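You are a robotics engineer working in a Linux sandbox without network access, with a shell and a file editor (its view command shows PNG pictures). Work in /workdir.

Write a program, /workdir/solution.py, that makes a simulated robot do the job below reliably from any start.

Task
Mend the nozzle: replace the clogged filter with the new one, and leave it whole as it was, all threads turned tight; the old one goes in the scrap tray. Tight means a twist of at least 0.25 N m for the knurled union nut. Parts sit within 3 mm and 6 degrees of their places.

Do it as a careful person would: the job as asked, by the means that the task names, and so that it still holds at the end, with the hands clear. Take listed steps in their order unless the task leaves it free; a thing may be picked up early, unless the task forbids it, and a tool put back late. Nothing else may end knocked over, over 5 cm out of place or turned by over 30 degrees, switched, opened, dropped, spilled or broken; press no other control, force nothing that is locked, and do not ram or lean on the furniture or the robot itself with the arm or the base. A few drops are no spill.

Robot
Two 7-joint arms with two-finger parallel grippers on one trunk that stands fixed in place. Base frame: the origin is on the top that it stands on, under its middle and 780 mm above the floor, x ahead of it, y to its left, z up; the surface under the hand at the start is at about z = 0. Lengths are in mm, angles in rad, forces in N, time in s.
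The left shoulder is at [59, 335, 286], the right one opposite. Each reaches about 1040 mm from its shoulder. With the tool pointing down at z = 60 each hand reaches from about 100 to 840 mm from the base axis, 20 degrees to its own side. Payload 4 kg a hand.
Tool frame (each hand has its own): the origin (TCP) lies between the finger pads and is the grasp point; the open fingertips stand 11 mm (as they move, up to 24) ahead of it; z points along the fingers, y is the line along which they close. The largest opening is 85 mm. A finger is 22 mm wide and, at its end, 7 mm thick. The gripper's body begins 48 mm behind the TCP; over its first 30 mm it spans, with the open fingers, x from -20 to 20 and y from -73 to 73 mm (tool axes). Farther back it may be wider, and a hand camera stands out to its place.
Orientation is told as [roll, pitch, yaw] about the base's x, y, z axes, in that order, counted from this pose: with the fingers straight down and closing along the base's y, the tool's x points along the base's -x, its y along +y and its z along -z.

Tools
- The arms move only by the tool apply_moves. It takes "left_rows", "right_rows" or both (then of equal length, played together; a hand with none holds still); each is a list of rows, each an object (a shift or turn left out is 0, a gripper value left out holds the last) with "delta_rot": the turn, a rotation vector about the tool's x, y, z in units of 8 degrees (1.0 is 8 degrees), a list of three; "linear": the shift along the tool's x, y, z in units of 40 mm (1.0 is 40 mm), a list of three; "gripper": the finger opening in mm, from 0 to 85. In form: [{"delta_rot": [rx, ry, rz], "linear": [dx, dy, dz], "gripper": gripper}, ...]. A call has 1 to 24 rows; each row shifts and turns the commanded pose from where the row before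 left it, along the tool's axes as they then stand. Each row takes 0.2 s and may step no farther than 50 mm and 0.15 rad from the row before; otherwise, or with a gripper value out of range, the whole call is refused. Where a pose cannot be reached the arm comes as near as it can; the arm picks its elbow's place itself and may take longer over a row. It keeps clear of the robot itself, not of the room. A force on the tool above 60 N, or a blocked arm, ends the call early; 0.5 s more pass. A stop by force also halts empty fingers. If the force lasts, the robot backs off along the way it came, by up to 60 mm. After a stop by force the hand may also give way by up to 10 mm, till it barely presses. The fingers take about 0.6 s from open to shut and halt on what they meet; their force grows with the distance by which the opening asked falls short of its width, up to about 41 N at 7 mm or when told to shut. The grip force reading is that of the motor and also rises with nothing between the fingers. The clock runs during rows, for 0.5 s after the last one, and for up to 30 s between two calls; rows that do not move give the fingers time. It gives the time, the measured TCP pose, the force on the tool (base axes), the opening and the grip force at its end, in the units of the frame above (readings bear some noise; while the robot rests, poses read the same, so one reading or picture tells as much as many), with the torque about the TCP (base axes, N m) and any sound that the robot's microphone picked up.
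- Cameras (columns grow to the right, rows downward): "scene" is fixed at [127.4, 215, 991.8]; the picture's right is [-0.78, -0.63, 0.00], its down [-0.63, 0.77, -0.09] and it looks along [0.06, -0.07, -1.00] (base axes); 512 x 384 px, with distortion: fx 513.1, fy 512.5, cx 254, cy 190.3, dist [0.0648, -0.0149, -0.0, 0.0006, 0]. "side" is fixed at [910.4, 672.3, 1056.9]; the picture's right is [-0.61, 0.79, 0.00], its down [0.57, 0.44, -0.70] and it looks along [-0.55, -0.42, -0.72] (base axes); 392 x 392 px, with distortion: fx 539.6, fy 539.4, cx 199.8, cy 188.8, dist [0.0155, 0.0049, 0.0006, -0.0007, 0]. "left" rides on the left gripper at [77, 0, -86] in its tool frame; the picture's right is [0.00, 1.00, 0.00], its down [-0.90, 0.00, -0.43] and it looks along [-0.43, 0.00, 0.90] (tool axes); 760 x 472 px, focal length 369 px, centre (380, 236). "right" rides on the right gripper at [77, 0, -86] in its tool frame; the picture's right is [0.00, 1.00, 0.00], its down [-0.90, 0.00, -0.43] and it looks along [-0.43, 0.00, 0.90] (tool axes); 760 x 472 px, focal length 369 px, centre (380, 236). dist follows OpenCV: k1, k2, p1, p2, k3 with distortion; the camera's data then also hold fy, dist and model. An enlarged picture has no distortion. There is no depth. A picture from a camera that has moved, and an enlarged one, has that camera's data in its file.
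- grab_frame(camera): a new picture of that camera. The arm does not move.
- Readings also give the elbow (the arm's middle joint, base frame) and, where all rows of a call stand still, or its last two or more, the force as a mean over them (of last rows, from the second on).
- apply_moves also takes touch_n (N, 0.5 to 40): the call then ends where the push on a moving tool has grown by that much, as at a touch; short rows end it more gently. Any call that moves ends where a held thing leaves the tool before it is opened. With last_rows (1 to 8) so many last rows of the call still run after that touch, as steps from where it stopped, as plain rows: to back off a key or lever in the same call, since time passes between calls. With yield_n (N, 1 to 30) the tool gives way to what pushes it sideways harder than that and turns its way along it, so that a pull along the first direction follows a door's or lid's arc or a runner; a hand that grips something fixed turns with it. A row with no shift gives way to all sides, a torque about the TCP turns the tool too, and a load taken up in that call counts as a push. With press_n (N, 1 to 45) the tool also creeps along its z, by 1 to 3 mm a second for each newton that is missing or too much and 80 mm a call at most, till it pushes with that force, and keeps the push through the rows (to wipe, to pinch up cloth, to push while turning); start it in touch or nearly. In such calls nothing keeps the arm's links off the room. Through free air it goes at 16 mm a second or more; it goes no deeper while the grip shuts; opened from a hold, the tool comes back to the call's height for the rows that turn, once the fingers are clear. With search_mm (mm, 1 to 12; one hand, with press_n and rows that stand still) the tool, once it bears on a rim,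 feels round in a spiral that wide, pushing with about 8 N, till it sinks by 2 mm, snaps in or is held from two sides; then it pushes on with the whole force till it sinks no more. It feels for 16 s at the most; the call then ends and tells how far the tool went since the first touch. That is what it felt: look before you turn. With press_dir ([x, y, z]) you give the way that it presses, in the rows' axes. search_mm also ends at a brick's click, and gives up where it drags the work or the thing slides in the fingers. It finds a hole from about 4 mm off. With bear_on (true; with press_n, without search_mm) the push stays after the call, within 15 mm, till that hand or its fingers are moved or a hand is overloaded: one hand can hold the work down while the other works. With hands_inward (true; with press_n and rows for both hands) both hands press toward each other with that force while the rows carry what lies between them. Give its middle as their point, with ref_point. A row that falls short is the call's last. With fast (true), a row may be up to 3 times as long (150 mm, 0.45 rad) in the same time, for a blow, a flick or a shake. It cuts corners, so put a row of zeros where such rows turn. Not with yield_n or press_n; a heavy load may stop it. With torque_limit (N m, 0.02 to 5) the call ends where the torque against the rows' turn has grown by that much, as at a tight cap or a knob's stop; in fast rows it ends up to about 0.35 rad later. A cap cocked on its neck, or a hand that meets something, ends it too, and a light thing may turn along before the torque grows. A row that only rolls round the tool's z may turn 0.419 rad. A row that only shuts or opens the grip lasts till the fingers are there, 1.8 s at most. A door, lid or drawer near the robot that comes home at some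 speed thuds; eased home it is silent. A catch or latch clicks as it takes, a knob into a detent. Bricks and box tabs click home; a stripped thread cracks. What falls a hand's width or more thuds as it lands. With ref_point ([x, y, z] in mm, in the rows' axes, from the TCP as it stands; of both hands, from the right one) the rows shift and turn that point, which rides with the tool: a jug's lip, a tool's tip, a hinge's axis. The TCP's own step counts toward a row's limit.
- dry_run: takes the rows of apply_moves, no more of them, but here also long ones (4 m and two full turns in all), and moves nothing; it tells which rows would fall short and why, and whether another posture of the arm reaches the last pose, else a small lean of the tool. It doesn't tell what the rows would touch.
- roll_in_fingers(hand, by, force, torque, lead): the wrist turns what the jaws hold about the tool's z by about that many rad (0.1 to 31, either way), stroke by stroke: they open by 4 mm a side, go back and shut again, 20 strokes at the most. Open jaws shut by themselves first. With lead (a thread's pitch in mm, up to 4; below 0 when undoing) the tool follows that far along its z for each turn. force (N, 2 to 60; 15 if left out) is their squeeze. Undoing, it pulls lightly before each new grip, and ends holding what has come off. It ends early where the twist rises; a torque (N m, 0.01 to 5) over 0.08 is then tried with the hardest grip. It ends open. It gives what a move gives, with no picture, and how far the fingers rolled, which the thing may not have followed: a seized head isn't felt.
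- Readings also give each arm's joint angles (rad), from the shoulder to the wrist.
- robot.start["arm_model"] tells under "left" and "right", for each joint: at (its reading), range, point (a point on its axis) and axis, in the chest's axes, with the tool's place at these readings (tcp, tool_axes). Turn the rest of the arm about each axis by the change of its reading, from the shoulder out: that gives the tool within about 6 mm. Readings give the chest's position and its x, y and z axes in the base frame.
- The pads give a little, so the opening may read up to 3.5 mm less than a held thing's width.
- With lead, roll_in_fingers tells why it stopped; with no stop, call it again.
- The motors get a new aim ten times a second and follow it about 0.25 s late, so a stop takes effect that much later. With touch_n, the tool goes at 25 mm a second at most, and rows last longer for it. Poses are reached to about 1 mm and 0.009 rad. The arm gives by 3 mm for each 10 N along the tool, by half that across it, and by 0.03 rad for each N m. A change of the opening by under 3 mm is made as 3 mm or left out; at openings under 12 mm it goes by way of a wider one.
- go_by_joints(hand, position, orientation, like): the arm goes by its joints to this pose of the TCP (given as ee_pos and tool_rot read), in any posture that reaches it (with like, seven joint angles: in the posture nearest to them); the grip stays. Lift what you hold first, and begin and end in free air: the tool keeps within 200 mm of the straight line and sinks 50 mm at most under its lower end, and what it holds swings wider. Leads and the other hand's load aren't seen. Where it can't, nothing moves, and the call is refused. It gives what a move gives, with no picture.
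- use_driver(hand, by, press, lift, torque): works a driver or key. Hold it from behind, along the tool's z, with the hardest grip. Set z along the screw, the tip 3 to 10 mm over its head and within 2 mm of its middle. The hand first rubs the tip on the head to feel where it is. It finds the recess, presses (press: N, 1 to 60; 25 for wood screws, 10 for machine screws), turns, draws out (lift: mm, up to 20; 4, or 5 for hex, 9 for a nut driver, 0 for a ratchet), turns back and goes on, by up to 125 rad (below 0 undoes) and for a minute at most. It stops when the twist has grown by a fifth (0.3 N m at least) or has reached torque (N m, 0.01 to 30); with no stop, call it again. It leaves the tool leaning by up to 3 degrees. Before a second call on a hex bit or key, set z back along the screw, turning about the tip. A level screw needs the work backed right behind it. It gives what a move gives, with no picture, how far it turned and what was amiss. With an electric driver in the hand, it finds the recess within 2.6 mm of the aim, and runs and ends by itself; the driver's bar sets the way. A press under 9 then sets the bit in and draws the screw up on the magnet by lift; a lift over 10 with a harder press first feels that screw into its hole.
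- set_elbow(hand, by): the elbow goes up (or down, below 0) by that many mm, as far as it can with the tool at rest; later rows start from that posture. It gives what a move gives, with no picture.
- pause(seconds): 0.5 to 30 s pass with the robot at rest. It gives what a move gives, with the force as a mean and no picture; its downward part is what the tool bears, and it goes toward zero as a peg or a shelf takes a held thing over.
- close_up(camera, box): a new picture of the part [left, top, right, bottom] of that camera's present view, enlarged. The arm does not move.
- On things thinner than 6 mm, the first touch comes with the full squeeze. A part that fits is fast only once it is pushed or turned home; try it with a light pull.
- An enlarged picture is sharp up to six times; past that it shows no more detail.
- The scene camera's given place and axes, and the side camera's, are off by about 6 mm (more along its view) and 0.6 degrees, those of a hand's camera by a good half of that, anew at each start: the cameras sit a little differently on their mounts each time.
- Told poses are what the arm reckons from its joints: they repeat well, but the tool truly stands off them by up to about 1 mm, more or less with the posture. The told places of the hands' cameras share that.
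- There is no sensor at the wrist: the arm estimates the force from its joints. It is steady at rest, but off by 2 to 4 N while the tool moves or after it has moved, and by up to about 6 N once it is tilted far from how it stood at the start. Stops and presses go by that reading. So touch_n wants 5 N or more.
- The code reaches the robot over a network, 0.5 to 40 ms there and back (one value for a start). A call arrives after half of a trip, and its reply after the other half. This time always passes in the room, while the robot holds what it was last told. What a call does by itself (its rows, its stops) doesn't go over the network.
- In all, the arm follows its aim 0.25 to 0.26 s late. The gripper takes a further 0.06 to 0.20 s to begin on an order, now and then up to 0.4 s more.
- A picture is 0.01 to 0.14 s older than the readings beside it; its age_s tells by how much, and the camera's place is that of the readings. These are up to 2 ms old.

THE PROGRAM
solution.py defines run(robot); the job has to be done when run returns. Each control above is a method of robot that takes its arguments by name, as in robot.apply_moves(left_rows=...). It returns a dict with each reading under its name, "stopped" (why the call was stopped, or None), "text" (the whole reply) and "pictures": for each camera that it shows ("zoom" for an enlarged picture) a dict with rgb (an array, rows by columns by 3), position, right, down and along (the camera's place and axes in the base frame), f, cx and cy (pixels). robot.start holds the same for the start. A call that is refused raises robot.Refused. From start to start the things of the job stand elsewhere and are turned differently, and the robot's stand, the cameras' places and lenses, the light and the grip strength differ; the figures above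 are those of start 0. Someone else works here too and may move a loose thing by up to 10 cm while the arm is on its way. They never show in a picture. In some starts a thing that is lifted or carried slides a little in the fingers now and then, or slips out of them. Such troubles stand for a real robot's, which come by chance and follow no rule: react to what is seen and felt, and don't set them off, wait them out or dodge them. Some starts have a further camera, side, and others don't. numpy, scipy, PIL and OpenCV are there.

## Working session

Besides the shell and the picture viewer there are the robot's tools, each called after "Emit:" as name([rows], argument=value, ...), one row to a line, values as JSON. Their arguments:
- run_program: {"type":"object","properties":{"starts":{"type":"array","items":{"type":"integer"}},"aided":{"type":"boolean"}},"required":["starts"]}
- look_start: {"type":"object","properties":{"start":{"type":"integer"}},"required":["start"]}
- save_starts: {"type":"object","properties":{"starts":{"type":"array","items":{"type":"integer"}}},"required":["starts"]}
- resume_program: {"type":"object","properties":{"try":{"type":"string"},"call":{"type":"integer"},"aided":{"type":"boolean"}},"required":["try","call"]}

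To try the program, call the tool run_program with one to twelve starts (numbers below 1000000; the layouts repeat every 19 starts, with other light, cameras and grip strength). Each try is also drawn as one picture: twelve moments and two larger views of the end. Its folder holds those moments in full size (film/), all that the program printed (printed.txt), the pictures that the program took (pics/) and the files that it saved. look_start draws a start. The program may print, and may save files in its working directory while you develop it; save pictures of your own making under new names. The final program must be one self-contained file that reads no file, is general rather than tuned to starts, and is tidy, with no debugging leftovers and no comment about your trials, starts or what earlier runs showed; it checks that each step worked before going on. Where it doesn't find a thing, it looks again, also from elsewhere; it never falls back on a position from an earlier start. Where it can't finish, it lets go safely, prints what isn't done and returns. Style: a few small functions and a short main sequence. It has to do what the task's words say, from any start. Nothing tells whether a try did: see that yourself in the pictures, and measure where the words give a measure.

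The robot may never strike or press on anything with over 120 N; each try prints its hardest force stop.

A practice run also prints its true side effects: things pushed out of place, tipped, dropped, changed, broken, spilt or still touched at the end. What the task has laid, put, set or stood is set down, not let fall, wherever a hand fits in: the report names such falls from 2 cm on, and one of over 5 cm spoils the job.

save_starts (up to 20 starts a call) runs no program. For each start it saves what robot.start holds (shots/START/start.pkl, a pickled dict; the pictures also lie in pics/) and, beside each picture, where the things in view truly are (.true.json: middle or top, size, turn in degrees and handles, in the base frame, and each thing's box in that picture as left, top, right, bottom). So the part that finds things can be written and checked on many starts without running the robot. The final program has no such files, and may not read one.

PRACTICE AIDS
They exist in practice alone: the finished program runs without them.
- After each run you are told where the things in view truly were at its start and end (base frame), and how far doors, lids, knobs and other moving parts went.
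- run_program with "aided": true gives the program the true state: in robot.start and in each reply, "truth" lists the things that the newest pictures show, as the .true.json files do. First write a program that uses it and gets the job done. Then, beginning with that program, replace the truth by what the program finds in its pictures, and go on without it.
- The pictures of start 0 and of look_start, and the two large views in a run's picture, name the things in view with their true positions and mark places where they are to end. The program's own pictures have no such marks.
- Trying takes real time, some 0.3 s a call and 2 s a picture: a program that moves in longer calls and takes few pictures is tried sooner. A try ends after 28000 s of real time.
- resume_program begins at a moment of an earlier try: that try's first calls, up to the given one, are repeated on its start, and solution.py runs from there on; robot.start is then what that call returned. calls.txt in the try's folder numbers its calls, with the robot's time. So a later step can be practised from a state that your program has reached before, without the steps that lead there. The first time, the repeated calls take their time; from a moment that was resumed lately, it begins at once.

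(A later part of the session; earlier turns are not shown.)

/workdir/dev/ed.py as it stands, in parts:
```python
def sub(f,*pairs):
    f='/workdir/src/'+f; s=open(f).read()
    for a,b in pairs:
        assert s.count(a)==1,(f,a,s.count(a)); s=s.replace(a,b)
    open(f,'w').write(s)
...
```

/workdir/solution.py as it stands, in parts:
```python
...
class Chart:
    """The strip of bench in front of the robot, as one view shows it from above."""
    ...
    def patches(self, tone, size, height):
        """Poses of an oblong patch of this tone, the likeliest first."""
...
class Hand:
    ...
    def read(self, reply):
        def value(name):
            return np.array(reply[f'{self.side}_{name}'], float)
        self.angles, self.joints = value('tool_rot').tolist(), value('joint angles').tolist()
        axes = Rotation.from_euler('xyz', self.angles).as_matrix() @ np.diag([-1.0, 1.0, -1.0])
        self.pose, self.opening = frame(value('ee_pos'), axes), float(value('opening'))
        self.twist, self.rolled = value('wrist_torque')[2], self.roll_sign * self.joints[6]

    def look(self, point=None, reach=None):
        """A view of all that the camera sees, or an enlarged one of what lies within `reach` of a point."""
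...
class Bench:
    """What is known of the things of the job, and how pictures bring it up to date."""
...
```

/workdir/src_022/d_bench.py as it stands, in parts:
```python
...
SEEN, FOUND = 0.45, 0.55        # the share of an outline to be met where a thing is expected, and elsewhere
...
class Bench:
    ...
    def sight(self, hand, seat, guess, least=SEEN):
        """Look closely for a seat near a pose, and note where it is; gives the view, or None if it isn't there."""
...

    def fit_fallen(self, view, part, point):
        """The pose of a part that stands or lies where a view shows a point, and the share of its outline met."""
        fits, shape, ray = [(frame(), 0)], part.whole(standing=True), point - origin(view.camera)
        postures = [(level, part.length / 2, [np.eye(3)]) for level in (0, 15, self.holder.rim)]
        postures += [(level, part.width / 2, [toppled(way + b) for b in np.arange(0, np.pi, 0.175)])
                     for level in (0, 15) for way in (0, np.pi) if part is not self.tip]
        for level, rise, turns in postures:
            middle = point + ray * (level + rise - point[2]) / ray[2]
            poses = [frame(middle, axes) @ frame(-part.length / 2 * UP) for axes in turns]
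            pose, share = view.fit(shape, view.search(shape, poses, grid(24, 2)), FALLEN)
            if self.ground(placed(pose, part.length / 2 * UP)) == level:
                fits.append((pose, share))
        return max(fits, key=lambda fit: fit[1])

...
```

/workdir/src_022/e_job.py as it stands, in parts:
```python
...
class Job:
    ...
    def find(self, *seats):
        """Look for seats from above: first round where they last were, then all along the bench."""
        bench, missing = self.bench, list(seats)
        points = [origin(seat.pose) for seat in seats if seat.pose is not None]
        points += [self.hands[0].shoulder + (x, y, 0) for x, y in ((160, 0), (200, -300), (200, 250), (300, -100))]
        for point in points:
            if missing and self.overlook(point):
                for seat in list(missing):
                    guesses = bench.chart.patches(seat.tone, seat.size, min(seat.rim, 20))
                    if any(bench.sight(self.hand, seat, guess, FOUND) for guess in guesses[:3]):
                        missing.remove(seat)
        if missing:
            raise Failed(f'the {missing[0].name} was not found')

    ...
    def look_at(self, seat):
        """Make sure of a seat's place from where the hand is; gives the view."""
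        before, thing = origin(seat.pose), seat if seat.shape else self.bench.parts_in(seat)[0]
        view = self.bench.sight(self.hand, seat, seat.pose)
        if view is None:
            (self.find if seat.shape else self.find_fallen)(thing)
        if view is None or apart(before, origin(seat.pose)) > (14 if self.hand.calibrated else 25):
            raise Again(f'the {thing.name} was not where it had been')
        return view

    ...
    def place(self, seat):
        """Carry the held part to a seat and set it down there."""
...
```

```bash
cd /workdir && cat src/a_geometry.py src/b_vision.py
```

```text
"""Replace the clogged filter of a nozzle that stands in its holder.

Things are found by laying their shapes over the pictures of the hands' cameras, and are looked at
again before each grasp and after each step. Lengths are in mm, angles in rad, and poses are 4 x 4
matrices in the base frame.
"""
import re
from contextlib import suppress

import cv2
import numpy as np
from scipy import ndimage
from scipy.optimize import least_squares
from scipy.spatial.transform import Rotation

UP = np.array([0.0, 0.0, 1.0])


class Failed(Exception):
    """The step cannot be done."""


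    """Something is not as expected, and the step has to begin anew."""


# ---------------------------------------------------------------- geometry

def wrap(angle):
    return (angle + np.pi) % (2 * np.pi) - np.pi


def along(bearing):
    return np.array([np.cos(bearing), np.sin(bearing), 0.0])


def bearing_of(vector):
    return np.arctan2(vector[1], vector[0])


def at_height(point, z):
    return np.array([point[0], point[1], z], float)


def apart(a, b):
    """The level distance between points."""
    return np.linalg.norm((a - b)[..., :2], axis=-1)


def turned(vector):
    return cv2.Rodrigues(np.array(vector, float))[0]


def frame(pos=(0, 0, 0), axes=np.eye(3)):
    pose = np.eye(4)
    pose[:3, :3], pose[:3, 3] = axes, pos
    return pose


def origin(pose):
    return pose[:3, 3]


def placed(pose, points):
    return points @ pose[:3, :3].T + origin(pose)


def local(pose, points):
    return (points - origin(pose)) @ pose[:3, :3]


def raised(pose, by):
    return frame(by * UP) @ pose


def nudged(pose, change, axes=np.eye(3)):
    """The pose shifted along, and turned about, these axes."""
    return frame(origin(pose) + axes @ change[:3], turned(axes @ change[3:]) @ pose[:3, :3])


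def yawed(pose, angles):
    return [nudged(pose, [0, 0, 0, 0, 0, angle]) for angle in angles]


def grid(reach, pitch, first=(1, 0, 0), second=(0, 1, 0)):
    steps = np.arange(-reach, reach + 0.01, pitch)
    return np.array([a * np.array(first) + b * np.array(second) for a in steps for b in steps])


def tool_axes(heading, lean):
    """Tool axes with the camera towards `heading` and the wrist leaning by the level vector `lean`."""
    return turned([-lean[1], lean[0], 0]) @ turned(heading * UP) @ np.diag([1.0, -1.0, -1.0])


def tilted(heading, tilt):
    """Tool axes whose closing line stays level, so that the pads fit an upright part."""
    return tool_axes(heading, tilt * along(heading))


def heading_and_lean(pose):
    lean = slope_of(-pose[:3, 2]) * along(bearing_of(-pose[:3, 2]))
    return bearing_of(turned([lean[1], -lean[0], 0]) @ pose[:3, 0]), lean


def slope_of(direction):
    """The angle between a direction and the vertical."""
    return np.arccos(np.clip(direction[2], -1, 1))


def fingertip(opening):
    """How far the fingertips stand ahead of the TCP."""
    return np.interp(opening, [0, 16, 24, 46, 60, 85], [24, 23.6, 23.2, 20.7, 18, 11])


# ---------------------------------------------------------------- seeing

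def segment(a, b):
    """Points along a straight edge, each with the edge's direction."""
    length = np.linalg.norm(b - a)
    return [(a + (b - a) * s / length, (b - a) / length) for s in np.arange(1.0, length - 0.5, 1.5)]


class Block:
    """A box that stands square to its thing's axes."""

    def __init__(self, length, width, bottom, top, at=(0, 0)):
        self.half = np.array([length, width, top - bottom]) / 2
        self.centre = at_height(at, (bottom + top) / 2)

    def contains(self, points):
        return (np.abs(points - self.centre) < self.half - 0.1).all(-1)

    def edges(self, eye):
        corners = np.array(list(np.ndindex(2, 2, 2))) * 2 - 1
        return [edge for a in corners for b in corners if (b >= a).all() and (b - a).sum() == 2
                for edge in segment(self.centre + a * self.half, self.centre + b * self.half)]


class Lathe:
    """A round body, given by the (radius, height) corners of its profile; one corner makes a ring."""

    def __init__(self, *corners, at=(0, 0), base=0):
        self.corners, self.foot = corners, at_height(at, base)

    def contains(self, points):
        x, y, z = np.moveaxis(points - self.foot, -1, 0)
        radii, heights = np.transpose(self.corners)
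        return np.hypot(x, y) < np.interp(z, heights, radii, left=0, right=0) - 0.1

    def edges(self, eye):
        eye = eye - self.foot
        found = [(self.foot + r * along(b) + z * UP, along(b + np.pi / 2))
                 for r, z in self.corners for b in np.arange(0, 2 * np.pi, min(0.4, 1.5 / r))]
        for (r0, z0), (r1, z1) in zip(self.corners, self.corners[1:]):
            graze = (r0 + (r1 - r0) / (z1 - z0) * (eye[2] - z0)) / np.hypot(*eye[:2])
            for side in (-1, 1) if abs(graze) < 1 else ():
                out = along(bearing_of(eye) + side * np.arccos(graze))
                found += segment(self.foot + r0 * out + z0 * UP, self.foot + r1 * out + z1 * UP)
        return found


def sample(image, pixels):
    flat = pixels.reshape(-1, pixels.shape[-2], 2).astype(np.float32)
    values = cv2.remap(image, flat, None, cv2.INTER_LINEAR, borderMode=cv2.BORDER_REPLICATE)
    return values.reshape(*pixels.shape[:-1], -1)


class View:
    """A picture of a hand's camera, and the means to lay a shape (a list of solids) over it."""

    def __init__(self, picture, tool, mount, opening):
        self.camera, self.tool, self.opening = tool @ mount, tool, opening
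        self.focal, self.centre = picture['f'], np.array([picture['cx'], picture['cy']]) - 0.5
        self.rgb = picture['rgb'].astype(np.float32)
        self.size = np.array(self.rgb.shape[1::-1])

    def pixels(self, points):
        seen = local(self.camera, points)
        return self.centre + self.focal * seen[..., :2] / np.maximum(seen[..., 2:], 1)

    def scale(self, point):
        """Pixels for each mm at this point."""
        return self.focal / max(local(self.camera, point)[2], 50)

    def tones(self, blur):
        """Brightness and two hues, all logarithmic, so that their differences hold in any light."""
        red, green, blue = np.log(cv2.GaussianBlur(self.rgb, (0, 0), blur) + 15).transpose(2, 0, 1)
        return np.dstack([(red + green + blue) / 3, 1.5 * (red - blue), red + blue - 2 * green])

    def shows(self, points, shape=(), pose=np.eye(4)):
        """Which points lie in the picture, hidden neither by the shape nor by the fingers."""
        rays = origin(self.camera) - points
        steps = np.r_[0.6, 1.5, np.arange(3, 150, 2.5)][:, None, None] * rays / np.linalg.norm(rays, axis=1)[:, None]
        x, y, z = np.moveaxis(local(self.tool, origin(self.camera) - steps), -1, 0)
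        back, gap = fingertip(self.opening) + 2 - z, abs(y) - self.opening / 2
        hidden = (abs(x) < 13 + 0.12 * back) & (back > 0) & (gap > -1) & (gap < 12 + 0.7 * back)
        in_front = local(pose, points + steps)
        for solid in shape:
            hidden |= solid.contains(in_front)
        pixels = self.pixels(points)
        return ~hidden.any(0) & (pixels > 4).all(1) & (pixels < self.size - 5).all(1)

    def outline(self, shape, pose):
        """The edge points of a shape that this view shows, and their directions, in the shape's frame."""
        eye = local(pose, origin(self.camera))
        edges = np.array([edge for solid in shape for edge in solid.edges(eye)])
        return edges[self.shows(placed(pose, edges[:, 0]), shape, pose)].transpose(1, 0, 2)

    def traced(self, outline, pose):
        """The outline's pixels, and the unit normals across it."""
        pixels = self.pixels(placed(pose, outline[0]))
        run_on = self.pixels(placed(pose, outline[0] + 0.1 * outline[1])) - pixels
        return pixels, run_on[:, ::-1] * [-1, 1] / (np.linalg.norm(run_on, axis=1)[:, None] + 1e-9)

    def search(self, shape, poses, shifts):
        """The pose, among these under each of these shifts, whose outline lies best on the picture's edges."""
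        pitch = np.linalg.norm(shifts[1] - shifts[0]) * self.scale(origin(poses[0]))
        blur = max(0.8, 0.25 * pitch)
        dy, dx = np.gradient(self.tones(blur) * blur, axis=(0, 1))
        xx, xy, yy = (dx * dx).sum(2), (dx * dy).sum(2), (dy * dy).sum(2)
        field = np.dstack([xx - yy, 2 * xy]) / (xx + yy + 0.03 ** 2)[..., None]
        field = cv2.GaussianBlur(field, (0, 0), max(0.6, 0.35 * pitch))
        best, top = poses[0], -1
        for pose in poses:
            outline = self.outline(shape, pose)[:, ::2]
            if outline.shape[1] > 8:
                nx, ny = self.traced(outline, pose)[1].T
                met = sample(field, self.pixels(placed(pose, outline[0]) + shifts[:, None]))
                scores = (met[..., 0] * (nx * nx - ny * ny) + met[..., 1] * 2 * nx * ny).mean(1)
                if scores.max() > top:
                    best, top = frame(shifts[scores.argmax()]) @ pose, scores.max()
        return best

    def fit(self, shape, start, slack, axes=np.eye(3), above=-np.inf):
        """Draw the shape onto the picture's edges; gives its pose and the share of its outline that was met.

        `slack` holds the shifts along, and the turns about, `axes` that the first pose may be off by.
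        Only what lies `above` that height of the shape counts for the share.
        """
        slack, change, pose = np.array(slack) + 1e-6, np.zeros(6), start
        scale = self.scale(origin(start))
        grain = max(0.8, 0.25 * scale)
        tones = self.tones(grain)
        for spreads in ((2.5, 1.8, 1.2), (0.8, 0.6, 0.5), (0.5,)):
            outline = self.outline(shape, pose)
            counted = outline[0, :, 2] > above
            if counted.sum() < 25:
                return pose, 0.0
            for spread in spreads:
                pixels, normals = self.traced(outline, pose)
                offsets, clear = nearest_edges(tones, pixels, normals, max(spread * scale, 0.7), grain)
                tried = [self.traced(outline, nudged(start, change + step, axes))[0] for step in np.eye(6) * 1e-4]
                slopes = ((tried - pixels) * normals).sum(2) * 1e4
                weighed = slopes * clear / (0.8 * scale) ** 2
                change += np.linalg.solve(weighed @ slopes.T + np.diag(slack ** -2),
                                          weighed @ offsets - change / slack ** 2)
                pose = nudged(start, change, axes)
        return pose, float(clear[counted].mean())


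def nearest_edges(tones, pixels, normals, spread, grain):
    """How far across an outline, in pixels, the likeliest edge lies at each point, and how clear it is."""
    offsets = np.arange(-3 * spread - 2 * grain, 3 * spread + 2 * grain, grain / 3)
    lines = pixels[:, None] + offsets[:, None] * normals[:, None]
    beside = grain * normals[:, None, ::-1] * [-1, 1]
    profiles = sum(sample(tones, lines + k * beside) for k in (-1.5, 0, 1.5)) / 3
    slope = np.linalg.norm(profiles[:, 6:] - profiles[:, :-6], axis=2)
    before, here, after = slope[:, :-2], slope[:, 1:-1], slope[:, 2:]
    summits = offsets[4:-4] + grain / 6 * (after - before) / np.maximum(2 * here - before - after, 1e-6)
    clear = np.where((here >= before) & (here > after), here ** 2 / (here ** 2 + 0.06 ** 2), 0)
    clear *= np.exp(-0.5 * (offsets[4:-4] / spread) ** 2)
    best = np.arange(len(pixels)), clear.argmax(1)
    return np.where(clear[best] > 0, summits[best], 0), clear[best]


class Chart:
    """The strip of bench in front of the robot, as one view shows it from above."""
    PITCH = 4.0
    CELLS = np.moveaxis(np.mgrid[40:500:PITCH, -340:840:PITCH, 0:1][..., 0], 0, -1)

    def __init__(self, view):
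        self.view, self.tones = view, view.tones(1.2)
        self.shown = np.array([view.shows(row) for row in self.CELLS])
        self.table = np.median(sample(self.tones, view.pixels(self.CELLS))[self.shown], axis=0)
        bare = (abs(self.layer(0) + [0.1, 0, 0]) < [0.55, 0.2, 0.12]).all(2) & self.shown
        bare = np.pad(ndimage.median_filter(bare, 3), 1)
        self.room = ndimage.distance_transform_edt(bare, self.PITCH)[1:-1, 1:-1]

    def layer(self, height):
        """How the tones at this height differ from the table's."""
        return sample(self.tones, self.view.pixels(self.CELLS + height * UP)) - self.table

    def room_at(self, point):
        """How far round this point the table is bare."""
        cell = np.clip((point - self.CELLS[0, 0])[:2] / self.PITCH, 0, np.array(self.room.shape) - 1)
        return self.room[tuple(cell.round().astype(int))]

    def patches(self, tone, size, height):
        """Poses of an oblong patch of this tone, the likeliest first."""
        like = (abs(self.layer(height) - tone) < [0.6, 0.12 + 0.25 * abs(tone[1]), 0.25]).all(2)
        like = np.where(self.shown, like, 0.6)
        yaws, scores = np.arange(0, np.pi, 0.15), []
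        for pose in yawed(frame(), yaws):
            outside = (abs(local(pose, grid(25 * self.PITCH, self.PITCH)))[:, :2] - np.divide(size, 2)).max(1)
            within, around = outside < 0, (outside > 2) & (outside < 16)
            scores.append(cv2.filter2D(like, -1, (within / within.sum() - around / around.sum()).reshape(51, 51)))
        yaw = yaws[np.argmax(scores, axis=0)]
        return [frame(self.CELLS[at], turned(yaw[at] * UP)) for at in peaks(np.max(scores, axis=0), size[0] // 3, 0.35)]

    def changes(self, earlier):
        """Places that look different than on an earlier chart."""
        changed = (np.linalg.norm(self.layer(12) - earlier.layer(12), axis=2) > 0.25) & self.shown & earlier.shown
        return [self.CELLS[at] + 12 * UP for at in peaks(ndimage.gaussian_filter(1.0 * changed, 2), 11, 0.4)]


def peaks(score, width, least):
    """The indices of a map's peaks, the highest first."""
    found = np.argwhere((score == ndimage.maximum_filter(score, width)) & (score > least))
    return sorted(map(tuple, found), key=lambda at: -score[at])


def mount_error(views, poses):
    """How a camera sits off its told place, from what several views make of one thing on the table.

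    Gives the correction, the thing's true pose, and the largest disagreement that is left.
    """
    corners = np.array(list(np.ndindex(2, 2, 2))) * [80, 60, 80] - [40, 30, -16]
    seen = [local(view.camera, placed(pose, corners)) for view, pose in zip(views, poses)]

    def unpacked(x):
        return nudged(np.eye(4), x[:6]), frame(at_height(x[6:8], 0), turned(x[8] * UP))

    def misfit(x):
        error, thing = unpacked(x)
        gaps = [local(view.camera @ error, placed(thing, corners)) - s for view, s in zip(views, seen)]
        return np.r_[np.ravel(np.array(gaps) * [1, 1, 0.5]), x[:6] / [3, 3, 4, 0.005, 0.005, 0.005]]

    solved = least_squares(misfit, np.r_[np.zeros(6), poses[0][:2, 3], bearing_of(poses[0][:3, 0])])
    return *unpacked(solved.x), np.abs(solved.fun[:-6]).max()
```

```bash
cd /workdir && cat src/z_dev.py dev/shift.py dev/summ.py dev/ed.py; ls runs | tail -30; cat runs/024_start46/log.txt | tail -40
```

```text
import pickle, time, builtins, traceback
_log=open('log.txt','w'); np.set_printoptions(precision=2,suppress=True,linewidth=200)
def log(*a): _log.write(' '.join(map(str,a))+'\n'); _log.flush()
def print(*a): log('PRINT',*a); builtins.print(*a)
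def _truth(r): return {t['name']:t for t in r.get('truth',[]) if 'bristle' not in t['name']}
_SHORT={'knurled union nut':'nut','nozzle tip':'tip','clogged filter':'old','new filter':'new','nozzle holder':'holder','filter stand':'stand','orange tray':'tray'}
_LAST={}
def _tr(r):
    out=[]
    for k,t in _truth(r).items():
        if k in _SHORT:
            s=f"{_SHORT[k]} {[int(v) for v in t['centre']]} y{t['yaw']:.0f} t{t['tilt']}"
            if _LAST.get(k)!=s: out.append(s)
            _LAST[k]=s
    return '; '.join(out)
_read=Hand.read
def _rd(s,r):
    _read(s,r)
    ex=[l[:110] for l in r['text'].split('\n') if not l.startswith(('left_','right_','chest','time_s','left joints','right joints'))]
    h,l=heading_and_lean(s.pose); j=r[s.side+'_joint angles']
    log(f"  t{r['time_s']} {s.side[0]} p{origin(s.pose)} h{h:.2f} l{np.linalg.norm(l):.3f} o{s.opening} F{r[s.side+'_contact_force']} Tz{s.twist} q3 {j[2]} q7 {j[6]}",ex or '',_tr(r))
Hand.read=_rd
_N=[0]; _vi=View.__init__
def _vinit(s,picture,tool,mount,opening):
    _vi(s,picture,tool,mount,opening); s.d=dict(pic=picture,tool=tool,mount=mount,opening=opening,fits=[])
View.__init__=_vinit
_look=Hand.look
def _lk(s,*a):
    v=_look(s,*a); v.name=f'v{_N[0]:02d}_{traceback.extract_stack()[-2].name}.pkl'; _N[0]+=1
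    pickle.dump(v.d,open(v.name,'wb')); log('  PIC',v.name); return v
Hand.look=_lk
_fit=View.fit
def _ft(s,shape,start,*a,**k):
    p,sh=_fit(s,shape,start,*a,**k); who=traceback.extract_stack()[-2].name
    log(f'  FIT {who} n{len(shape)} share {sh:.2f} at {origin(p)} yaw {np.degrees(bearing_of(p[:3,0])):.1f} tilt {np.degrees(np.arccos(min(1,p[2,2]))):.1f} moved {origin(p)-origin(start)}')
    s.d['fits'].append(([(type(x).__name__,x.__dict__) for x in shape],p,sh)); pickle.dump(s.d,open(s.name,'wb')); return p,sh
View.fit=_ft
def _trace(cls,name):
    f=getattr(cls,name)
    def g(s,*a,**k):
        log('>>',name,[getattr(x,'name','') for x in a],k or ''); r=f(s,*a,**k)
        if name in('plan_strokes','turn_nut'): log('<<',name,s.hand.side,r,'rise %.2f'%s.bench.nut_rise)
        return r
    setattr(cls,name,g)
for _n in 'find find_fallen calibrate plan_strokes turn_nut pick place check_held leave'.split(): _trace(Job,_n)
_me=mount_error
def mount_error(*a):
    r=_me(*a); log('  MOUNT',origin(r[0]),'holder',origin(r[1]),'res %.2f'%r[2]); return r
_re=Hand.reachable
def _reach(s,p):
    r=_re(s,p)
    if not r.all(): log('  DRY',s.side,r.astype(int),origin(p[0]))
    return r
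Hand.reachable=_reach
_fo=Hand.follow
def _follow(s,p,*a,**k):
    m=min([s.margin(x) for x in p],default=0)
    if m<-5: log('  MARGIN %.0f'%m)
    return _fo(s,p,*a,**k)
Hand.follow=_follow

# development only: pretend that things stood elsewhere before
import random
_seen=set()
def _shift(s,seat,key):
    if key in _seen: return
    _seen.add(key); b=s.bench
    rnd=random.Random(int(b.stand.pose[0,3]*1000)+len(_seen))
    for _ in range(500):
        d=rnd.uniform(30,100)*along(rnd.uniform(0,7)); p=origin(seat.pose)+d
        others=[o for o in {b.holder,b.stand,b.tray,b.tip.seat} if o is not seat and o is not None]
        if 140<p[0]<370 and all(apart(p,origin(o.pose))>100 for o in others) and apart(p,s.hand.posts).min()>130:
            seat.pose=nudged(seat.pose,[*d,0,0,rnd.uniform(-.5,.5)]); log('SHIFT',key,seat.name,d); return
_un=Job.undo_nut; _tf=Job.transfer
def _dun(s): _shift(s,s.bench.holder,'undo'); return _un(s)
def _dtf(s,part,seat):
    b=s.bench
    if part is b.old: _shift(s,b.tray,'tray')
    if part is b.new: _shift(s,b.stand,'stand')
    if part is b.tip and seat is b.holder and part.seat is not None and part.seat is not seat: _shift(s,part.seat,'tip')
    return _tf(s,part,seat)
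_pl=Job.place
def _dpl(s,seat):
    if seat is s.bench.holder and s.held is s.bench.new: _shift(s,seat,'holder2')
    return _pl(s,seat)
Job.undo_nut=_dun; Job.transfer=_dtf; Job.place=_dpl
import sys,glob,re,collections
for d in sorted(sum([glob.glob('/workdir/runs/'+a+'*') for a in sys.argv[1:]],[])):
    L=open(d+'/log.txt').read().split('\n'); sh=collections.defaultdict(list); pr=[]; ex=[]; odd=collections.Counter()
    for i,l in enumerate(L):
        m=re.match(r'  FIT (\w+) n(\d+) share ([\d.]+)',l)
        if m: sh[m[1]].append(float(m[3]))
        if l.startswith('PRINT'): pr.append(l[6:].replace('; trying again.','').replace('The ',''))
        if 'MARGIN' in l: ex.append('m'+l.split()[1])
        if 'MOUNT' in l: ex.append('res'+l.split('res')[1])
        if l.startswith('<< turn_nut'): ex.append(l[12]+' '+l.split('rise')[1].strip())
        m=re.search(r"\['(.*)'\]",l)
        if m and l.startswith('  t') and not re.search('force on the tool changed|touch|torque grew|held thing left',m[1]): odd[re.sub(r'\d+','',m[1])[:70]]+=1
    T=[l for l in L if l.startswith('  t')]; k=[i for i,l in enumerate(T) if 'torque grew' in l]
    tz=[[float(re.search(r'Tz(\S+)',l)[1]) for l in T[i:i+5] if float(re.search(r' o(\S+)',l)[1])<50] for i in k]
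    print(d.split('/')[-1],T[-1].split()[0],' '.join(f'{k[:7]}:{min(v):.2f}' for k,v in sh.items()),ex,'Tz',tz,dict(odd) or '')
    if pr!=['nozzle is mended.']: print('     ',pr)
def sub(f,*pairs):
    f='/workdir/src/'+f; s=open(f).read()
    for a,b in pairs:
        assert s.count(a)==1,(f,a,s.count(a)); s=s.replace(a,b)
    open(f,'w').write(s)
def between(f,a,b,new):
    f='/workdir/src/'+f; s=open(f).read(); i=s.index(a); j=s.index(b,i) if b else len(s); open(f,'w').write(s[:i]+new+s[j:])
017_start73
017_start74
017_start75
018_start70
019_start70
020_start77
020_start78
020_start79
020_start80
020_start81
020_start82
020_start83
020_start86
020_start88
020_start90
020_start93
020_start94
021_start77
022_start77
022_start81
022_start85
022_start87
023_start58
023_start60
023_start62
023_start64
024_start46
024_start52
024_start55
024_start58
  PIC v40_overlook.pkl
  PIC v41_sight.pkl
  FIT sight n9 share 0.36 at [436.02 -36.32   0.  ] yaw 90.1 tilt 0.0 moved [ 0.02 -0.32  0.  ]
  PIC v42_sight.pkl
  FIT sight n9 share 0.40 at [ 503.44 -189.35    0.08] yaw 90.8 tilt 0.1 moved [-0.56  0.65  0.08]
  PIC v43_sight.pkl
  FIT sight n9 share 0.42 at [503.08 201.59  -0.01] yaw 90.1 tilt 0.1 moved [ 1.08 -0.41 -0.01]
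  t261.7 r p[238.  459.9 350.3] h1.35 l0.700 o15.6 F[-1.6, 1.2, -0.5] Tz-0.1 q3 -0.372 q7 -0.152  new [240, 474, 334] y-84 t40
  PIC v44_overlook.pkl
  t264.3 r p[357.4 216.8 371.1] h1.08 l0.400 o15.6 F[-1.0, 0.3, 0.1] Tz-0.11 q3 -0.401 q7 -0.143  new [361, 225, 351] y-103 t23
  PIC v45_overlook.pkl
  PIC v46_sight.pkl
  FIT sight n9 share 0.25 at [503.76 361.25   0.01] yaw 0.0 tilt 0.1 moved [-0.24 -0.75  0.01]
  PIC v47_sight.pkl
  FIT sight n9 share 0.25 at [503.76 361.17  -0.02] yaw 0.1 tilt 0.1 moved [-0.24  1.17 -0.02]
  PIC v48_sight.pkl
  FIT sight n9 share 0.17 at [280.38 562.02  -0.03] yaw 0.1 tilt 0.0 moved [ 0.38  0.02 -0.03]
PRINT Stopped: the nozzle holder was not found. Not done: put in the new filter; put the tip back; tighten the union nut.
>> leave [] 
>> place ['filter stand'] 
  t267.2 r p[357.6 217.5 371.4] h1.08 l0.401 o15.6 F[-0.8, 0.5, 0.1] Tz-0.14 q3 -0.403 q7 -0.143  new [361, 225, 352] y-103 t23
  t270.4 r p[182.1 131.3  85.8] h1.05 l0.004 o15.6 F[-0.9, 0.7, -0.5] Tz0.15 q3 -0.333 q7 -0.52  new [182, 132, 64] y-106 t0
>> check_held ['filter stand', ''] 
  t271.1 r p[182.3 131.   85.6] h1.05 l0.003 o15.6 F[-1.5, 0.6, -0.8] Tz0.13 q3 -0.333 q7 -0.52  
  PIC v49_sight.pkl
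  FIT sight n2 share 0.86 at [182.56 131.    -0.09] yaw 79.4 tilt 0.0 moved [ 0.03 -0.26 -0.09]
  PIC v50_measure_grasp.pkl
  FIT fit_held n1 share 0.86 at [182.46 131.12  40.81] yaw 60.0 tilt 0.2 moved [ 0.04  0.08 -0.19]
  FIT fit_held n1 share 0.86 at [182.53 131.28  41.01] yaw 60.0 tilt 0.2 moved [-0.39 -0.62 -0.99]
  t272.6 r p[181.9 130.3  67.5] h1.05 l0.003 o15.6 F[-1.8, 0.6, -0.6] Tz0.08 q3 -0.321 q7 -0.531  new [181, 131, 46] y-106 t0
  t273.3 r p[182.5 131.5  69. ] h1.05 l0.005 o15.6 F[-2.7, 0.7, -1.0] Tz-0.08 q3 -0.325 q7 -0.527  new [182, 132, 48] y-106 t0
  t274.1 r p[183.3 130.5  69.2] h1.05 l0.008 o15.6 F[-1.5, 0.4, -0.1] Tz-0.02 q3 -0.328 q7 -0.518  new [183, 131, 48] y-106 t0
  t274.8 r p[182.6 131.1  69.2] h1.05 l0.007 o15.6 F[-3.2, 1.0, 0.2] Tz0.06 q3 -0.325 q7 -0.525  new [182, 132, 48] y-106 t1
>> check_held ['filter stand', ''] 
  t275.5 r p[182.7 131.1  69.1] h1.05 l0.007 o15.6 F[-3.1, 1.0, 0.1] Tz0.04 q3 -0.325 q7 -0.525  
  t277.2 r p[182.6 131.3  48.5] h1.05 l0.007 o15.6 F[-2.0, 0.8, 1.5] Tz-0.04 q3 -0.309 q7 -0.538 ['stopped in row 1 (right hand): the force on the tool changed by as much as was asked; the commanded pose now l'] new [182, 132, 27] y-106 t1; stand [182, 132, 7] y-101 t0
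  t278.2 r p[182.5 131.3  48.4] h1.05 l0.007 o31.6 F[-2.0, 0.9, 0.7] Tz-0.05 q3 -0.309 q7 -0.538  new [182, 132, 27] y-106 t0
  t279.1 r p[182.2 130.9  93.6] h1.05 l0.009 o31.6 F[-0.3, 0.8, 0.7] Tz-0.15 q3 -0.34 q7 -0.51  
  t280.3 r p[182.3 131.1  93.6] h1.05 l0.009 o70.8 F[-0.2, 0.9, 1.0] Tz-0.14 q3 -0.34 q7 -0.51  
  t285.0 r p[ 394.2 -380.8  300. ] h-0.66 l0.003 o70.8 F[-1.0, 0.0, 1.1] Tz-0.01 q3 0.305 q7 -0.468  
```

```bash
cd /workdir && cp -r src src_024 && python - <<'E'
exec(open('dev/ed.py').read())
sub('d_bench.py',
('''    def fit_fallen(self, view, part, point):''',
'''    def spot(self, hand, seat, chart):
        """Whether a seat is at one of the likeliest places on a chart that the hand has just made."""
        guesses = chart.patches(seat.tone, seat.size, min(seat.rim, 20))
        return any(self.sight(hand, seat, guess, FOUND) for guess in guesses[:3])

    def fit_fallen(self, view, part, point):'''))
sub('e_job.py',
('''                for seat in list(missing):
                    guesses = bench.chart.patches(seat.tone, seat.size, min(seat.rim, 20))
                    if any(bench.sight(self.hand, seat, guess, FOUND) for guess in guesses[:3]):
                        missing.remove(seat)
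''','''                missing = [seat for seat in missing if not bench.spot(self.hand, seat, bench.chart)]
'''),
('''        if view is None:
            (self.find if seat.shape else self.find_fallen)(thing)
''','''        if view is None and not (seat.shape and self.bench.spot(self.hand, seat, Chart(self.hand.look()))):
            if self.held and seat is not self.source:
                self.place(self.source)
            (self.find if seat.shape else self.find_fallen)(thing)
'''),
('''"""Make sure of a seat's place from where the hand is; gives the view."""''',
 '''"""Make sure of a seat's place from where the hand is; gives the view. A wider search wants empty fingers."""'''))
E
cat src/*.py dev/shift.py > solution.py && python -c "import solution" && awk 'length>120' src/[a-e]_*.py; rm -f log.txt
```

```text
(no output)
```

Emit:
run_program(starts=[46,58,41,49], aided=true)

```text
start 46: the program ran to its end; ended at 402 s after 284 calls; force stops 0; side effects: none; picture: runs/025_start46/film.png
truly, at the start (base frame, mm): nozzle holder middle [137.0, -31.0, 32.0], turned -115.0 degrees; new filter middle [182.0, 131.0, 27.0], turned -101.0 degrees; nozzle tip middle [137.0, -31.0, 93.0], turned -115.0 degrees; knurled union nut middle [137.0, -31.0, 65.0], turned -115.0 degrees; scrap tray top [302.0, 158.0, 4.0], turned 143.0 degrees; first left bristle tips middle [433.0, -181.0, 148.0], slid to -0.0 (shut 0.0, open 28.0); second left bristle tips middle [467.0, -185.0, 148.0], slid to -0.0 (shut 0.0, open 28.0); first far bristle tips middle [496.0, -200.0, 148.0], slid to -0.0 (shut 0.0, open 28.0); near nipper jaw middle [457.0, -232.0, 171.0], turned to 7.0 degrees (shut 0.0, open 7.0); far nipper jaw middle [467.0, -232.0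, 171.0], turned to 7.0 degrees (shut 0.0, open 7.0); first near bristle tips middle [414.0, -206.0, 147.0], slid to -0.0 (shut 0.0, open 28.0); first left bristle tuft middle [433.0, -181.0, 116.0], turned to 0.0 degrees (shut 0.0, open 50.0); second left bristle tuft middle [467.0, -185.0, 116.0], turned to 0.0 degrees (shut 0.0, open 50.0); second far bristle tips middle [502.0, -231.0, 148.0], slid to -0.0 (shut 0.0, open 28.0); second near bristle tips middle [414.0, -238.0, 147.0], slid to -0.0 (shut 0.0, open 28.0); first far bristle tuft middle [496.0, -200.0, 115.0], turned to -0.0 degrees (shut 0.0, open 50.0)
truly, at the end (base frame, mm): nozzle holder middle [137.0, -31.0, 32.0], turned -115.0 degrees; new filter middle [137.0, -32.0, 71.0], turned -131.0 degrees; nozzle tip middle [137.0, -32.0, 93.0], turned -69.0 degrees; knurled union nut middle [137.0, -31.0, 65.0], turned 123.0 degrees; clogged filter middle [302.0, 158.0, 27.0], turned -78.0 degrees; scrap tray top [302.0, 158.0, 4.0], turned 143.0 degrees; near nipper jaw middle [457.0, -232.0, 171.0], turned to 7.0 degrees (shut 0.0, open 7.0); far nipper jaw middle [467.0, -232.0, 171.0], turned to 7.0 degrees (shut 0.0, open 7.0); second near bristle tips middle [414.0, -238.0, 147.0], slid to -0.0 (shut 0.0, open 28.0); first near bristle tips middle [414.0, -206.0, 147.0], slid to -0.0 (shut 0.0, open 28.0); second near bristle tuft middle [414.0, -238.0, 115.0], turned to -0.0 degrees (shut 0.0, open 50.0); second far bristle tips middle [502.0, -231.0, 148.0], slid to -0.0 (shut 0.0, open 28.0); first left bristle tips middle [433.0, -181.0, 148.0], slid to -0.0 (shut 0.0, open 28.0); first near bristle tuft middle [414.0, -206.0, 115.0], turned to 0.0 degrees (shut 0.0, open 50.0); first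 far bristle tips middle [496.0, -200.0, 148.0], slid to -0.0 (shut 0.0, open 28.0); second left bristle tips middle [467.0, -185.0, 148.0], slid to -0.0 (shut 0.0, open 28.0)
truly, parts that move: first left bristle tips slides from 0 (shut) to 28 (open) mm: -0 at the start, -0 to -0 on the way, -0 at the end; second left bristle tips slides from 0 (shut) to 28 (open) mm: -0 at the start, -0 to -0 on the way, -0 at the end; first far bristle tips slides from 0 (shut) to 28 (open) mm: -0 at the start, -0 to -0 on the way, -0 at the end; near nipper jaw turns from 0 (shut) to 7 (open) degrees: 7 at the start, 7 to 7 on the way, 7 at the end; far nipper jaw turns from 0 (shut) to 7 (open) degrees: 7 at the start, 7 to 7 on the way, 7 at the end; first near bristle tips slides from 0 (shut) to 28 (open) mm: -0 at the start, -0 to -0 on the way, -0 at the end; first left bristle tuft turns from 0 (shut) to 50 (open) degrees: 0 at the start, 0 to 0 on the way, 0 at the end; second left bristle tuft turns from 0 (shut) to 50 (open) degrees: 0 at the start, 0 to 0 on the way, 0 at the end
The nozzle holder was not where it had been; trying again.
The scrap tray was not where it had been; trying again.
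The filter stand was not where it had been; trying again.
The nozzle holder was not where it had been; trying again.
The nozzle tip was not where it had been; trying again.
The nozzle tip slipped out of the fingers; trying again.
The nozzle is mended.

start 58: the program ran to its end; ended at 379 s after 234 calls; force stops 0; side effects: none; picture: runs/025_start58/film.png
truly, at the start (base frame, mm): nozzle holder middle [253.0, 266.0, 32.0], turned -73.0 degrees; new filter middle [248.0, 410.0, 27.0], turned -103.0 degrees; nozzle tip middle [253.0, 266.0, 93.0], turned -73.0 degrees; knurled union nut middle [253.0, 266.0, 65.0], turned -73.0 degrees; scrap tray top [353.0, 422.0, 4.0], turned -104.0 degrees; first near bristle tips middle [464.0, 44.0, 147.0], slid to -0.0 (shut 0.0, open 28.0); second near bristle tips middle [464.0, 12.0, 147.0], slid to -0.0 (shut 0.0, open 28.0); near nipper jaw middle [507.0, 18.0, 171.0], turned to 7.0 degrees (shut 0.0, open 7.0); first left bristle tips middle [483.0, 69.0, 148.0], slid to -0.0 (shut 0.0, open 28.0); far nipper jaw middle [517.0, 18.0, 171.0], turned to 7.0 degrees (shut 0.0, open 7.0); first near bristle tuft middle [464.0, 44.0, 115.0], turned to 0.0 degrees (shut 0.0, open 50.0); second near bristle tuft middle [464.0, 12.0, 115.0], turned to -0.0 degrees (shut 0.0, open 50.0); second left bristle tips middle [517.0, 65.0, 148.0], slid to -0.0 (shut 0.0, open 28.0); first left bristle tuft middle [483.0, 69.0, 116.0], turned to 0.0 degrees (shut 0.0, open 50.0); first far bristle tips middle [546.0, 50.0, 148.0], slid to -0.0 (shut 0.0, open 28.0); second left bristle tuft middle [517.0, 65.0, 116.0], turned to 0.0 degrees (shut 0.0, open 50.0)
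truly, at the end (base frame, mm): nozzle holder middle [253.0, 266.0, 32.0], turned -73.0 degrees; new filter middle [253.0, 266.0, 71.0], turned -133.0 degrees; nozzle tip middle [254.0, 266.0, 93.0], turned -149.0 degrees; knurled union nut middle [253.0, 266.0, 65.0], turned 38.0 degrees; clogged filter middle [352.0, 423.0, 27.0], turned -43.0 degrees; scrap tray top [353.0, 422.0, 4.0], turned -104.0 degrees; air hose middle [439.0, -283.0, 82.0]; pressure knob middle [350.0, -580.0, 112.0], turned to 200.0 degrees (shut 0.0, open 280.0); good bin middle [360.0, 560.0, 30.0], turned -88.0 degrees; finished component middle [401.0, -257.0, 27.0], turned -90.0 degrees; terminal block middle [456.0, -344.0, 7.0], turned -82.0 degrees; finished component middle [444.0, -257.0, 27.0], turned -91.0 degrees; terminal block middle [474.0, -364.0, 7.0], turned -72.0 degrees; reject bin middle [360.0, 690.0, 30.0], turned -90.0 degrees; air hose middle [537.0, -312.0, 34.0]; finished component middle [401.0, -224.0, 27.0], turned -91.0 degrees
truly, parts that move: first near bristle tips slides from 0 (shut) to 28 (open) mm: -0 at the start, -0 to -0 on the way, -0 at the end; second near bristle tips slides from 0 (shut) to 28 (open) mm: -0 at the start, -0 to -0 on the way, -0 at the end; near nipper jaw turns from 0 (shut) to 7 (open) degrees: 7 at the start, 7 to 7 on the way, 7 at the end; first left bristle tips slides from 0 (shut) to 28 (open) mm: -0 at the start, -0 to -0 on the way, -0 at the end; far nipper jaw turns from 0 (shut) to 7 (open) degrees: 7 at the start, 7 to 7 on the way, 7 at the end; first near bristle tuft turns from 0 (shut) to 50 (open) degrees: 0 at the start, 0 to 0 on the way, 0 at the end; second near bristle tuft turns from 0 (shut) to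 50 (open) degrees: -0 at the start, -0 to -0 on the way, -0 at the end; second left bristle tips slides from 0 (shut) to 28 (open) mm: -0 at the start, -0 to -0 on the way, -0 at the end
The nozzle holder was not where it had been; trying again.
The scrap tray was not where it had been; trying again.
The filter stand was not where it had been; trying again.
The nozzle holder was not where it had been; trying again.
The nozzle tip was not where it had been; trying again.
The nozzle is mended.

start 41: the program ran to its end; ended at 382 s after 252 calls; force stops 0; side effects: none; picture: runs/025_start41/film.png
truly, at the start (base frame, mm): nozzle holder middle [209.0, 241.0, 32.0], turned -115.0 degrees; new filter middle [215.0, 418.0, 27.0], turned -58.0 degrees; nozzle tip middle [209.0, 241.0, 93.0], turned -115.0 degrees; knurled union nut middle [209.0, 241.0, 65.0], turned -115.0 degrees; scrap tray top [344.0, 358.0, 4.0], turned -95.0 degrees; second near bristle tips middle [464.0, 12.0, 147.0], slid to -0.0 (shut 0.0, open 28.0); first near bristle tips middle [464.0, 44.0, 147.0], slid to -0.0 (shut 0.0, open 28.0); near nipper jaw middle [507.0, 18.0, 171.0], turned to 7.0 degrees (shut 0.0, open 7.0); far nipper jaw middle [517.0, 18.0, 171.0], turned to 7.0 degrees (shut 0.0, open 7.0); first left bristle tips middle [483.0, 69.0, 148.0], slid to -0.0 (shut 0.0, open 28.0); second near bristle tuft middle [464.0, 12.0, 115.0], turned to -0.0 degrees (shut 0.0, open 50.0); first near bristle tuft middle [464.0, 44.0, 115.0], turned to 0.0 degrees (shut 0.0, open 50.0); second left bristle tips middle [517.0, 65.0, 148.0], slid to -0.0 (shut 0.0, open 28.0); first left bristle tuft middle [483.0, 69.0, 116.0], turned to 0.0 degrees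 (shut 0.0, open 50.0); second far bristle tips middle [552.0, 19.0, 148.0], slid to -0.0 (shut 0.0, open 28.0); first far bristle tips middle [546.0, 50.0, 148.0], slid to -0.0 (shut 0.0, open 28.0)
truly, at the end (base frame, mm): nozzle holder middle [209.0, 241.0, 32.0], turned -115.0 degrees; new filter middle [209.0, 241.0, 71.0], turned -88.0 degrees; nozzle tip middle [209.0, 241.0, 93.0], turned -101.0 degrees; knurled union nut middle [209.0, 241.0, 65.0], turned 90.0 degrees; clogged filter middle [344.0, 361.0, 27.0], turned -176.0 degrees; scrap tray top [344.0, 358.0, 4.0], turned -95.0 degrees; air hose middle [439.0, -283.0, 82.0]; pressure knob middle [350.0, -580.0, 112.0], turned to 200.0 degrees (shut 0.0, open 280.0); good bin middle [360.0, 560.0, 30.0], turned -88.0 degrees; finished component middle [401.0, -257.0, 27.0], turned -90.0 degrees; terminal block middle [456.0, -344.0, 7.0], turned -82.0 degrees; finished component middle [444.0, -257.0, 27.0], turned -91.0 degrees; terminal block middle [474.0, -364.0, 7.0], turned -72.0 degrees; reject bin middle [360.0, 690.0, 30.0], turned -90.0 degrees; air hose middle [537.0, -312.0, 34.0]; finished component middle [401.0, -224.0, 27.0], turned -91.0 degrees
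truly, parts that move: second near bristle tips slides from 0 (shut) to 28 (open) mm: -0 at the start, -0 to -0 on the way, -0 at the end; first near bristle tips slides from 0 (shut) to 28 (open) mm: -0 at the start, -0 to -0 on the way, -0 at the end; near nipper jaw turns from 0 (shut) to 7 (open) degrees: 7 at the start, 7 to 7 on the way, 7 at the end; far nipper jaw turns from 0 (shut) to 7 (open) degrees: 7 at the start, 7 to 7 on the way, 7 at the end; first left bristle tips slides from 0 (shut) to 28 (open) mm: -0 at the start, -0 to -0 on the way, -0 at the end; second near bristle tuft turns from 0 (shut) to 50 (open) degrees: -0 at the start, -0 to -0 on the way, -0 at the end; first near bristle tuft turns from 0 (shut) to 50 (open) degrees: 0 at the start, 0 to 0 on the way, 0 at the end; second left bristle tips slides from 0 (shut) to 28 (open) mm: -0 at the start, -0 to -0 on the way, -0 at the end
The nozzle holder was not where it had been; trying again.
The scrap tray was not where it had been; trying again.
The scrap tray needs another grasp; trying again.
The filter stand was not where it had been; trying again.
The nozzle holder was not where it had been; trying again.
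The nozzle tip was not where it had been; trying again.
The nozzle is mended.

start 49: the program ran to its end; ended at 375 s after 254 calls; force stops 0; side effects: none; picture: runs/025_start49/film.png
truly, at the start (base frame, mm): nozzle holder middle [308.0, 1.0, 32.0], turned -115.0 degrees; new filter middle [209.0, 185.0, 27.0], turned -67.0 degrees; nozzle tip middle [308.0, 1.0, 93.0], turned -115.0 degrees; knurled union nut middle [308.0, 1.0, 65.0], turned -115.0 degrees; scrap tray top [317.0, 166.0, 4.0], turned -95.0 degrees; first left bristle tips middle [433.0, -181.0, 148.0], slid to -0.0 (shut 0.0, open 28.0); first near bristle tips middle [414.0, -206.0, 147.0], slid to -0.0 (shut 0.0, open 28.0); second left bristle tips middle [467.0, -185.0, 148.0], slid to -0.0 (shut 0.0, open 28.0); near nipper jaw middle [457.0, -232.0, 171.0], turned to 7.0 degrees (shut 0.0, open 7.0); first left bristle tuft middle [433.0, -181.0, 116.0], turned to 0.0 degrees (shut 0.0, open 50.0); far nipper jaw middle [467.0, -232.0, 171.0], turned to 7.0 degrees (shut 0.0, open 7.0); second near bristle tips middle [414.0, -238.0, 147.0], slid to -0.0 (shut 0.0, open 28.0); first far bristle tips middle [496.0, -200.0, 148.0], slid to -0.0 (shut 0.0, open 28.0); first near bristle tuft middle [414.0, -206.0, 115.0], turned to 0.0 degrees (shut 0.0, open 50.0); second left bristle tuft middle [467.0, -185.0, 116.0], turned to 0.0 degrees (shut 0.0, open 50.0); bench power switch middle [583.0, 236.0, 60.0], turned to 90.0 degrees (shut 0.0, open 90.0)
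truly, at the end (base frame, mm): nozzle holder middle [308.0, 1.0, 32.0], turned -117.0 degrees; new filter middle [309.0, 2.0, 71.0], turned -70.0 degrees; nozzle tip middle [308.0, 2.0, 93.0], turned -105.0 degrees; knurled union nut middle [308.0, 1.0, 65.0], turned 78.0 degrees; clogged filter middle [318.0, 166.0, 27.0], turned -56.0 degrees; scrap tray top [317.0, 166.0, 4.0], turned -95.0 degrees; near nipper jaw middle [457.0, -232.0, 171.0], turned to 7.0 degrees (shut 0.0, open 7.0); far nipper jaw middle [467.0, -232.0, 171.0], turned to 7.0 degrees (shut 0.0, open 7.0); second near bristle tips middle [414.0, -238.0, 147.0], slid to -0.0 (shut 0.0, open 28.0); first near bristle tips middle [414.0, -206.0, 147.0], slid to -0.0 (shut 0.0, open 28.0); second near bristle tuft middle [414.0, -238.0, 115.0], turned to -0.0 degrees (shut 0.0, open 50.0); second far bristle tips middle [502.0, -231.0, 148.0], slid to -0.0 (shut 0.0, open 28.0); first left bristle tips middle [433.0, -181.0, 148.0], slid to -0.0 (shut 0.0, open 28.0); first near bristle tuft middle [414.0, -206.0, 115.0], turned to 0.0 degrees (shut 0.0, open 50.0); first far bristle tips middle [496.0, -200.0, 148.0], slid to -0.0 (shut 0.0, open 28.0); second left bristle tips middle [467.0, -185.0, 148.0], slid to -0.0 (shut 0.0, open 28.0)
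truly, parts that move: first left bristle tips slides from 0 (shut) to 28 (open) mm: -0 at the start, -0 to -0 on the way, -0 at the end; first near bristle tips slides from 0 (shut) to 28 (open) mm: -0 at the start, -0 to -0 on the way, -0 at the end; second left bristle tips slides from 0 (shut) to 28 (open) mm: -0 at the start, -0 to -0 on the way, -0 at the end; near nipper jaw turns from 0 (shut) to 7 (open) degrees: 7 at the start, 7 to 7 on the way, 7 at the end; first left bristle tuft turns from 0 (shut) to 50 (open) degrees: 0 at the start, 0 to 0 on the way, 0 at the end; far nipper jaw turns from 0 (shut) to 7 (open) degrees: 7 at the start, 7 to 7 on the way, 7 at the end; second near bristle tips slides from 0 (shut) to 28 (open) mm: -0 at the start, -0 to -0 on the way, -0 at the end; first far bristle tips slides from 0 (shut) to 28 (open) mm: -0 at the start, -0 to -0 on the way, -0 at the end
The nozzle holder was not where it had been; trying again.
The scrap tray was not where it had been; trying again.
The filter stand was not where it had been; trying again.
The nozzle holder was not where it had been; trying again.
The nozzle tip was not where it had been; trying again.
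The nozzle is mended.
```

```bash
cd /workdir && python dev/summ.py 025 | cut -c1-330; grep -c '>> find ' runs/025*/log.txt
cat > dev/nospot.py <<'E'

_sp=Bench.spot
def _nsp(s,hand,seat,chart):
    return _sp(s,hand,seat,chart) if chart is s.chart else False
Bench.spot=_nsp
E
cat src/*.py dev/shift.py dev/nospot.py > solution.py
```

```text
025_start41 t381.9 sight:0.16 measure:0.50 shows_s:0.67 fit_hel:0.65 fit_fal:0.40 ['res 0.55', 'r 7.25', 'res 0.38', 'r 0.00'] Tz [[-1.04, 0.3]] 
      ['nozzle holder was not where it had been', 'scrap tray was not where it had been', 'scrap tray needs another grasp', 'filter stand was not where it had been', 'nozzle holder was not where it had been', 'nozzle tip was not where it had been', 'nozzle is mended.']
025_start46 t402.2 sight:0.14 measure:0.63 shows_s:0.80 fit_hel:0.70 fit_fal:0.15 ['res 0.38', 'l 8.00', 'res 0.41', 'l 0.00'] Tz [[-0.62, 0.42]] 
      ['nozzle holder was not where it had been', 'scrap tray was not where it had been', 'filter stand was not where it had been', 'nozzle holder was not where it had been', 'nozzle tip was not where it had been', 'nozzle tip slipped out of the fingers', 'nozzle is mended.']
025_start49 t375.1 sight:0.20 measure:0.58 shows_s:0.72 fit_hel:0.70 fit_fal:0.16 ['res 0.51', 'l 6.98', 'res 0.51', 'l 0.00'] Tz [[-0.13, 1.0]] 
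      ['nozzle holder was not where it had been', 'scrap tray was not where it had been', 'filter stand was not where it had been', 'nozzle holder was not where it had been', 'nozzle tip was not where it had been', 'nozzle is mended.']
025_start58 t378.7 sight:0.09 measure:0.52 shows_s:0.66 fit_hel:0.69 fit_fal:0.18 ['res 0.59', 'r 7.20', 'res 0.33', 'r 0.00'] Tz [[-0.24, 0.43]] 
      ['nozzle holder was not where it had been', 'scrap tray was not where it had been', 'filter stand was not where it had been', 'nozzle holder was not where it had been', 'nozzle tip was not where it had been', 'nozzle is mended.']
runs/025_start41/log.txt:1
runs/025_start46/log.txt:1
runs/025_start49/log.txt:2
runs/025_start58/log.txt:1
```

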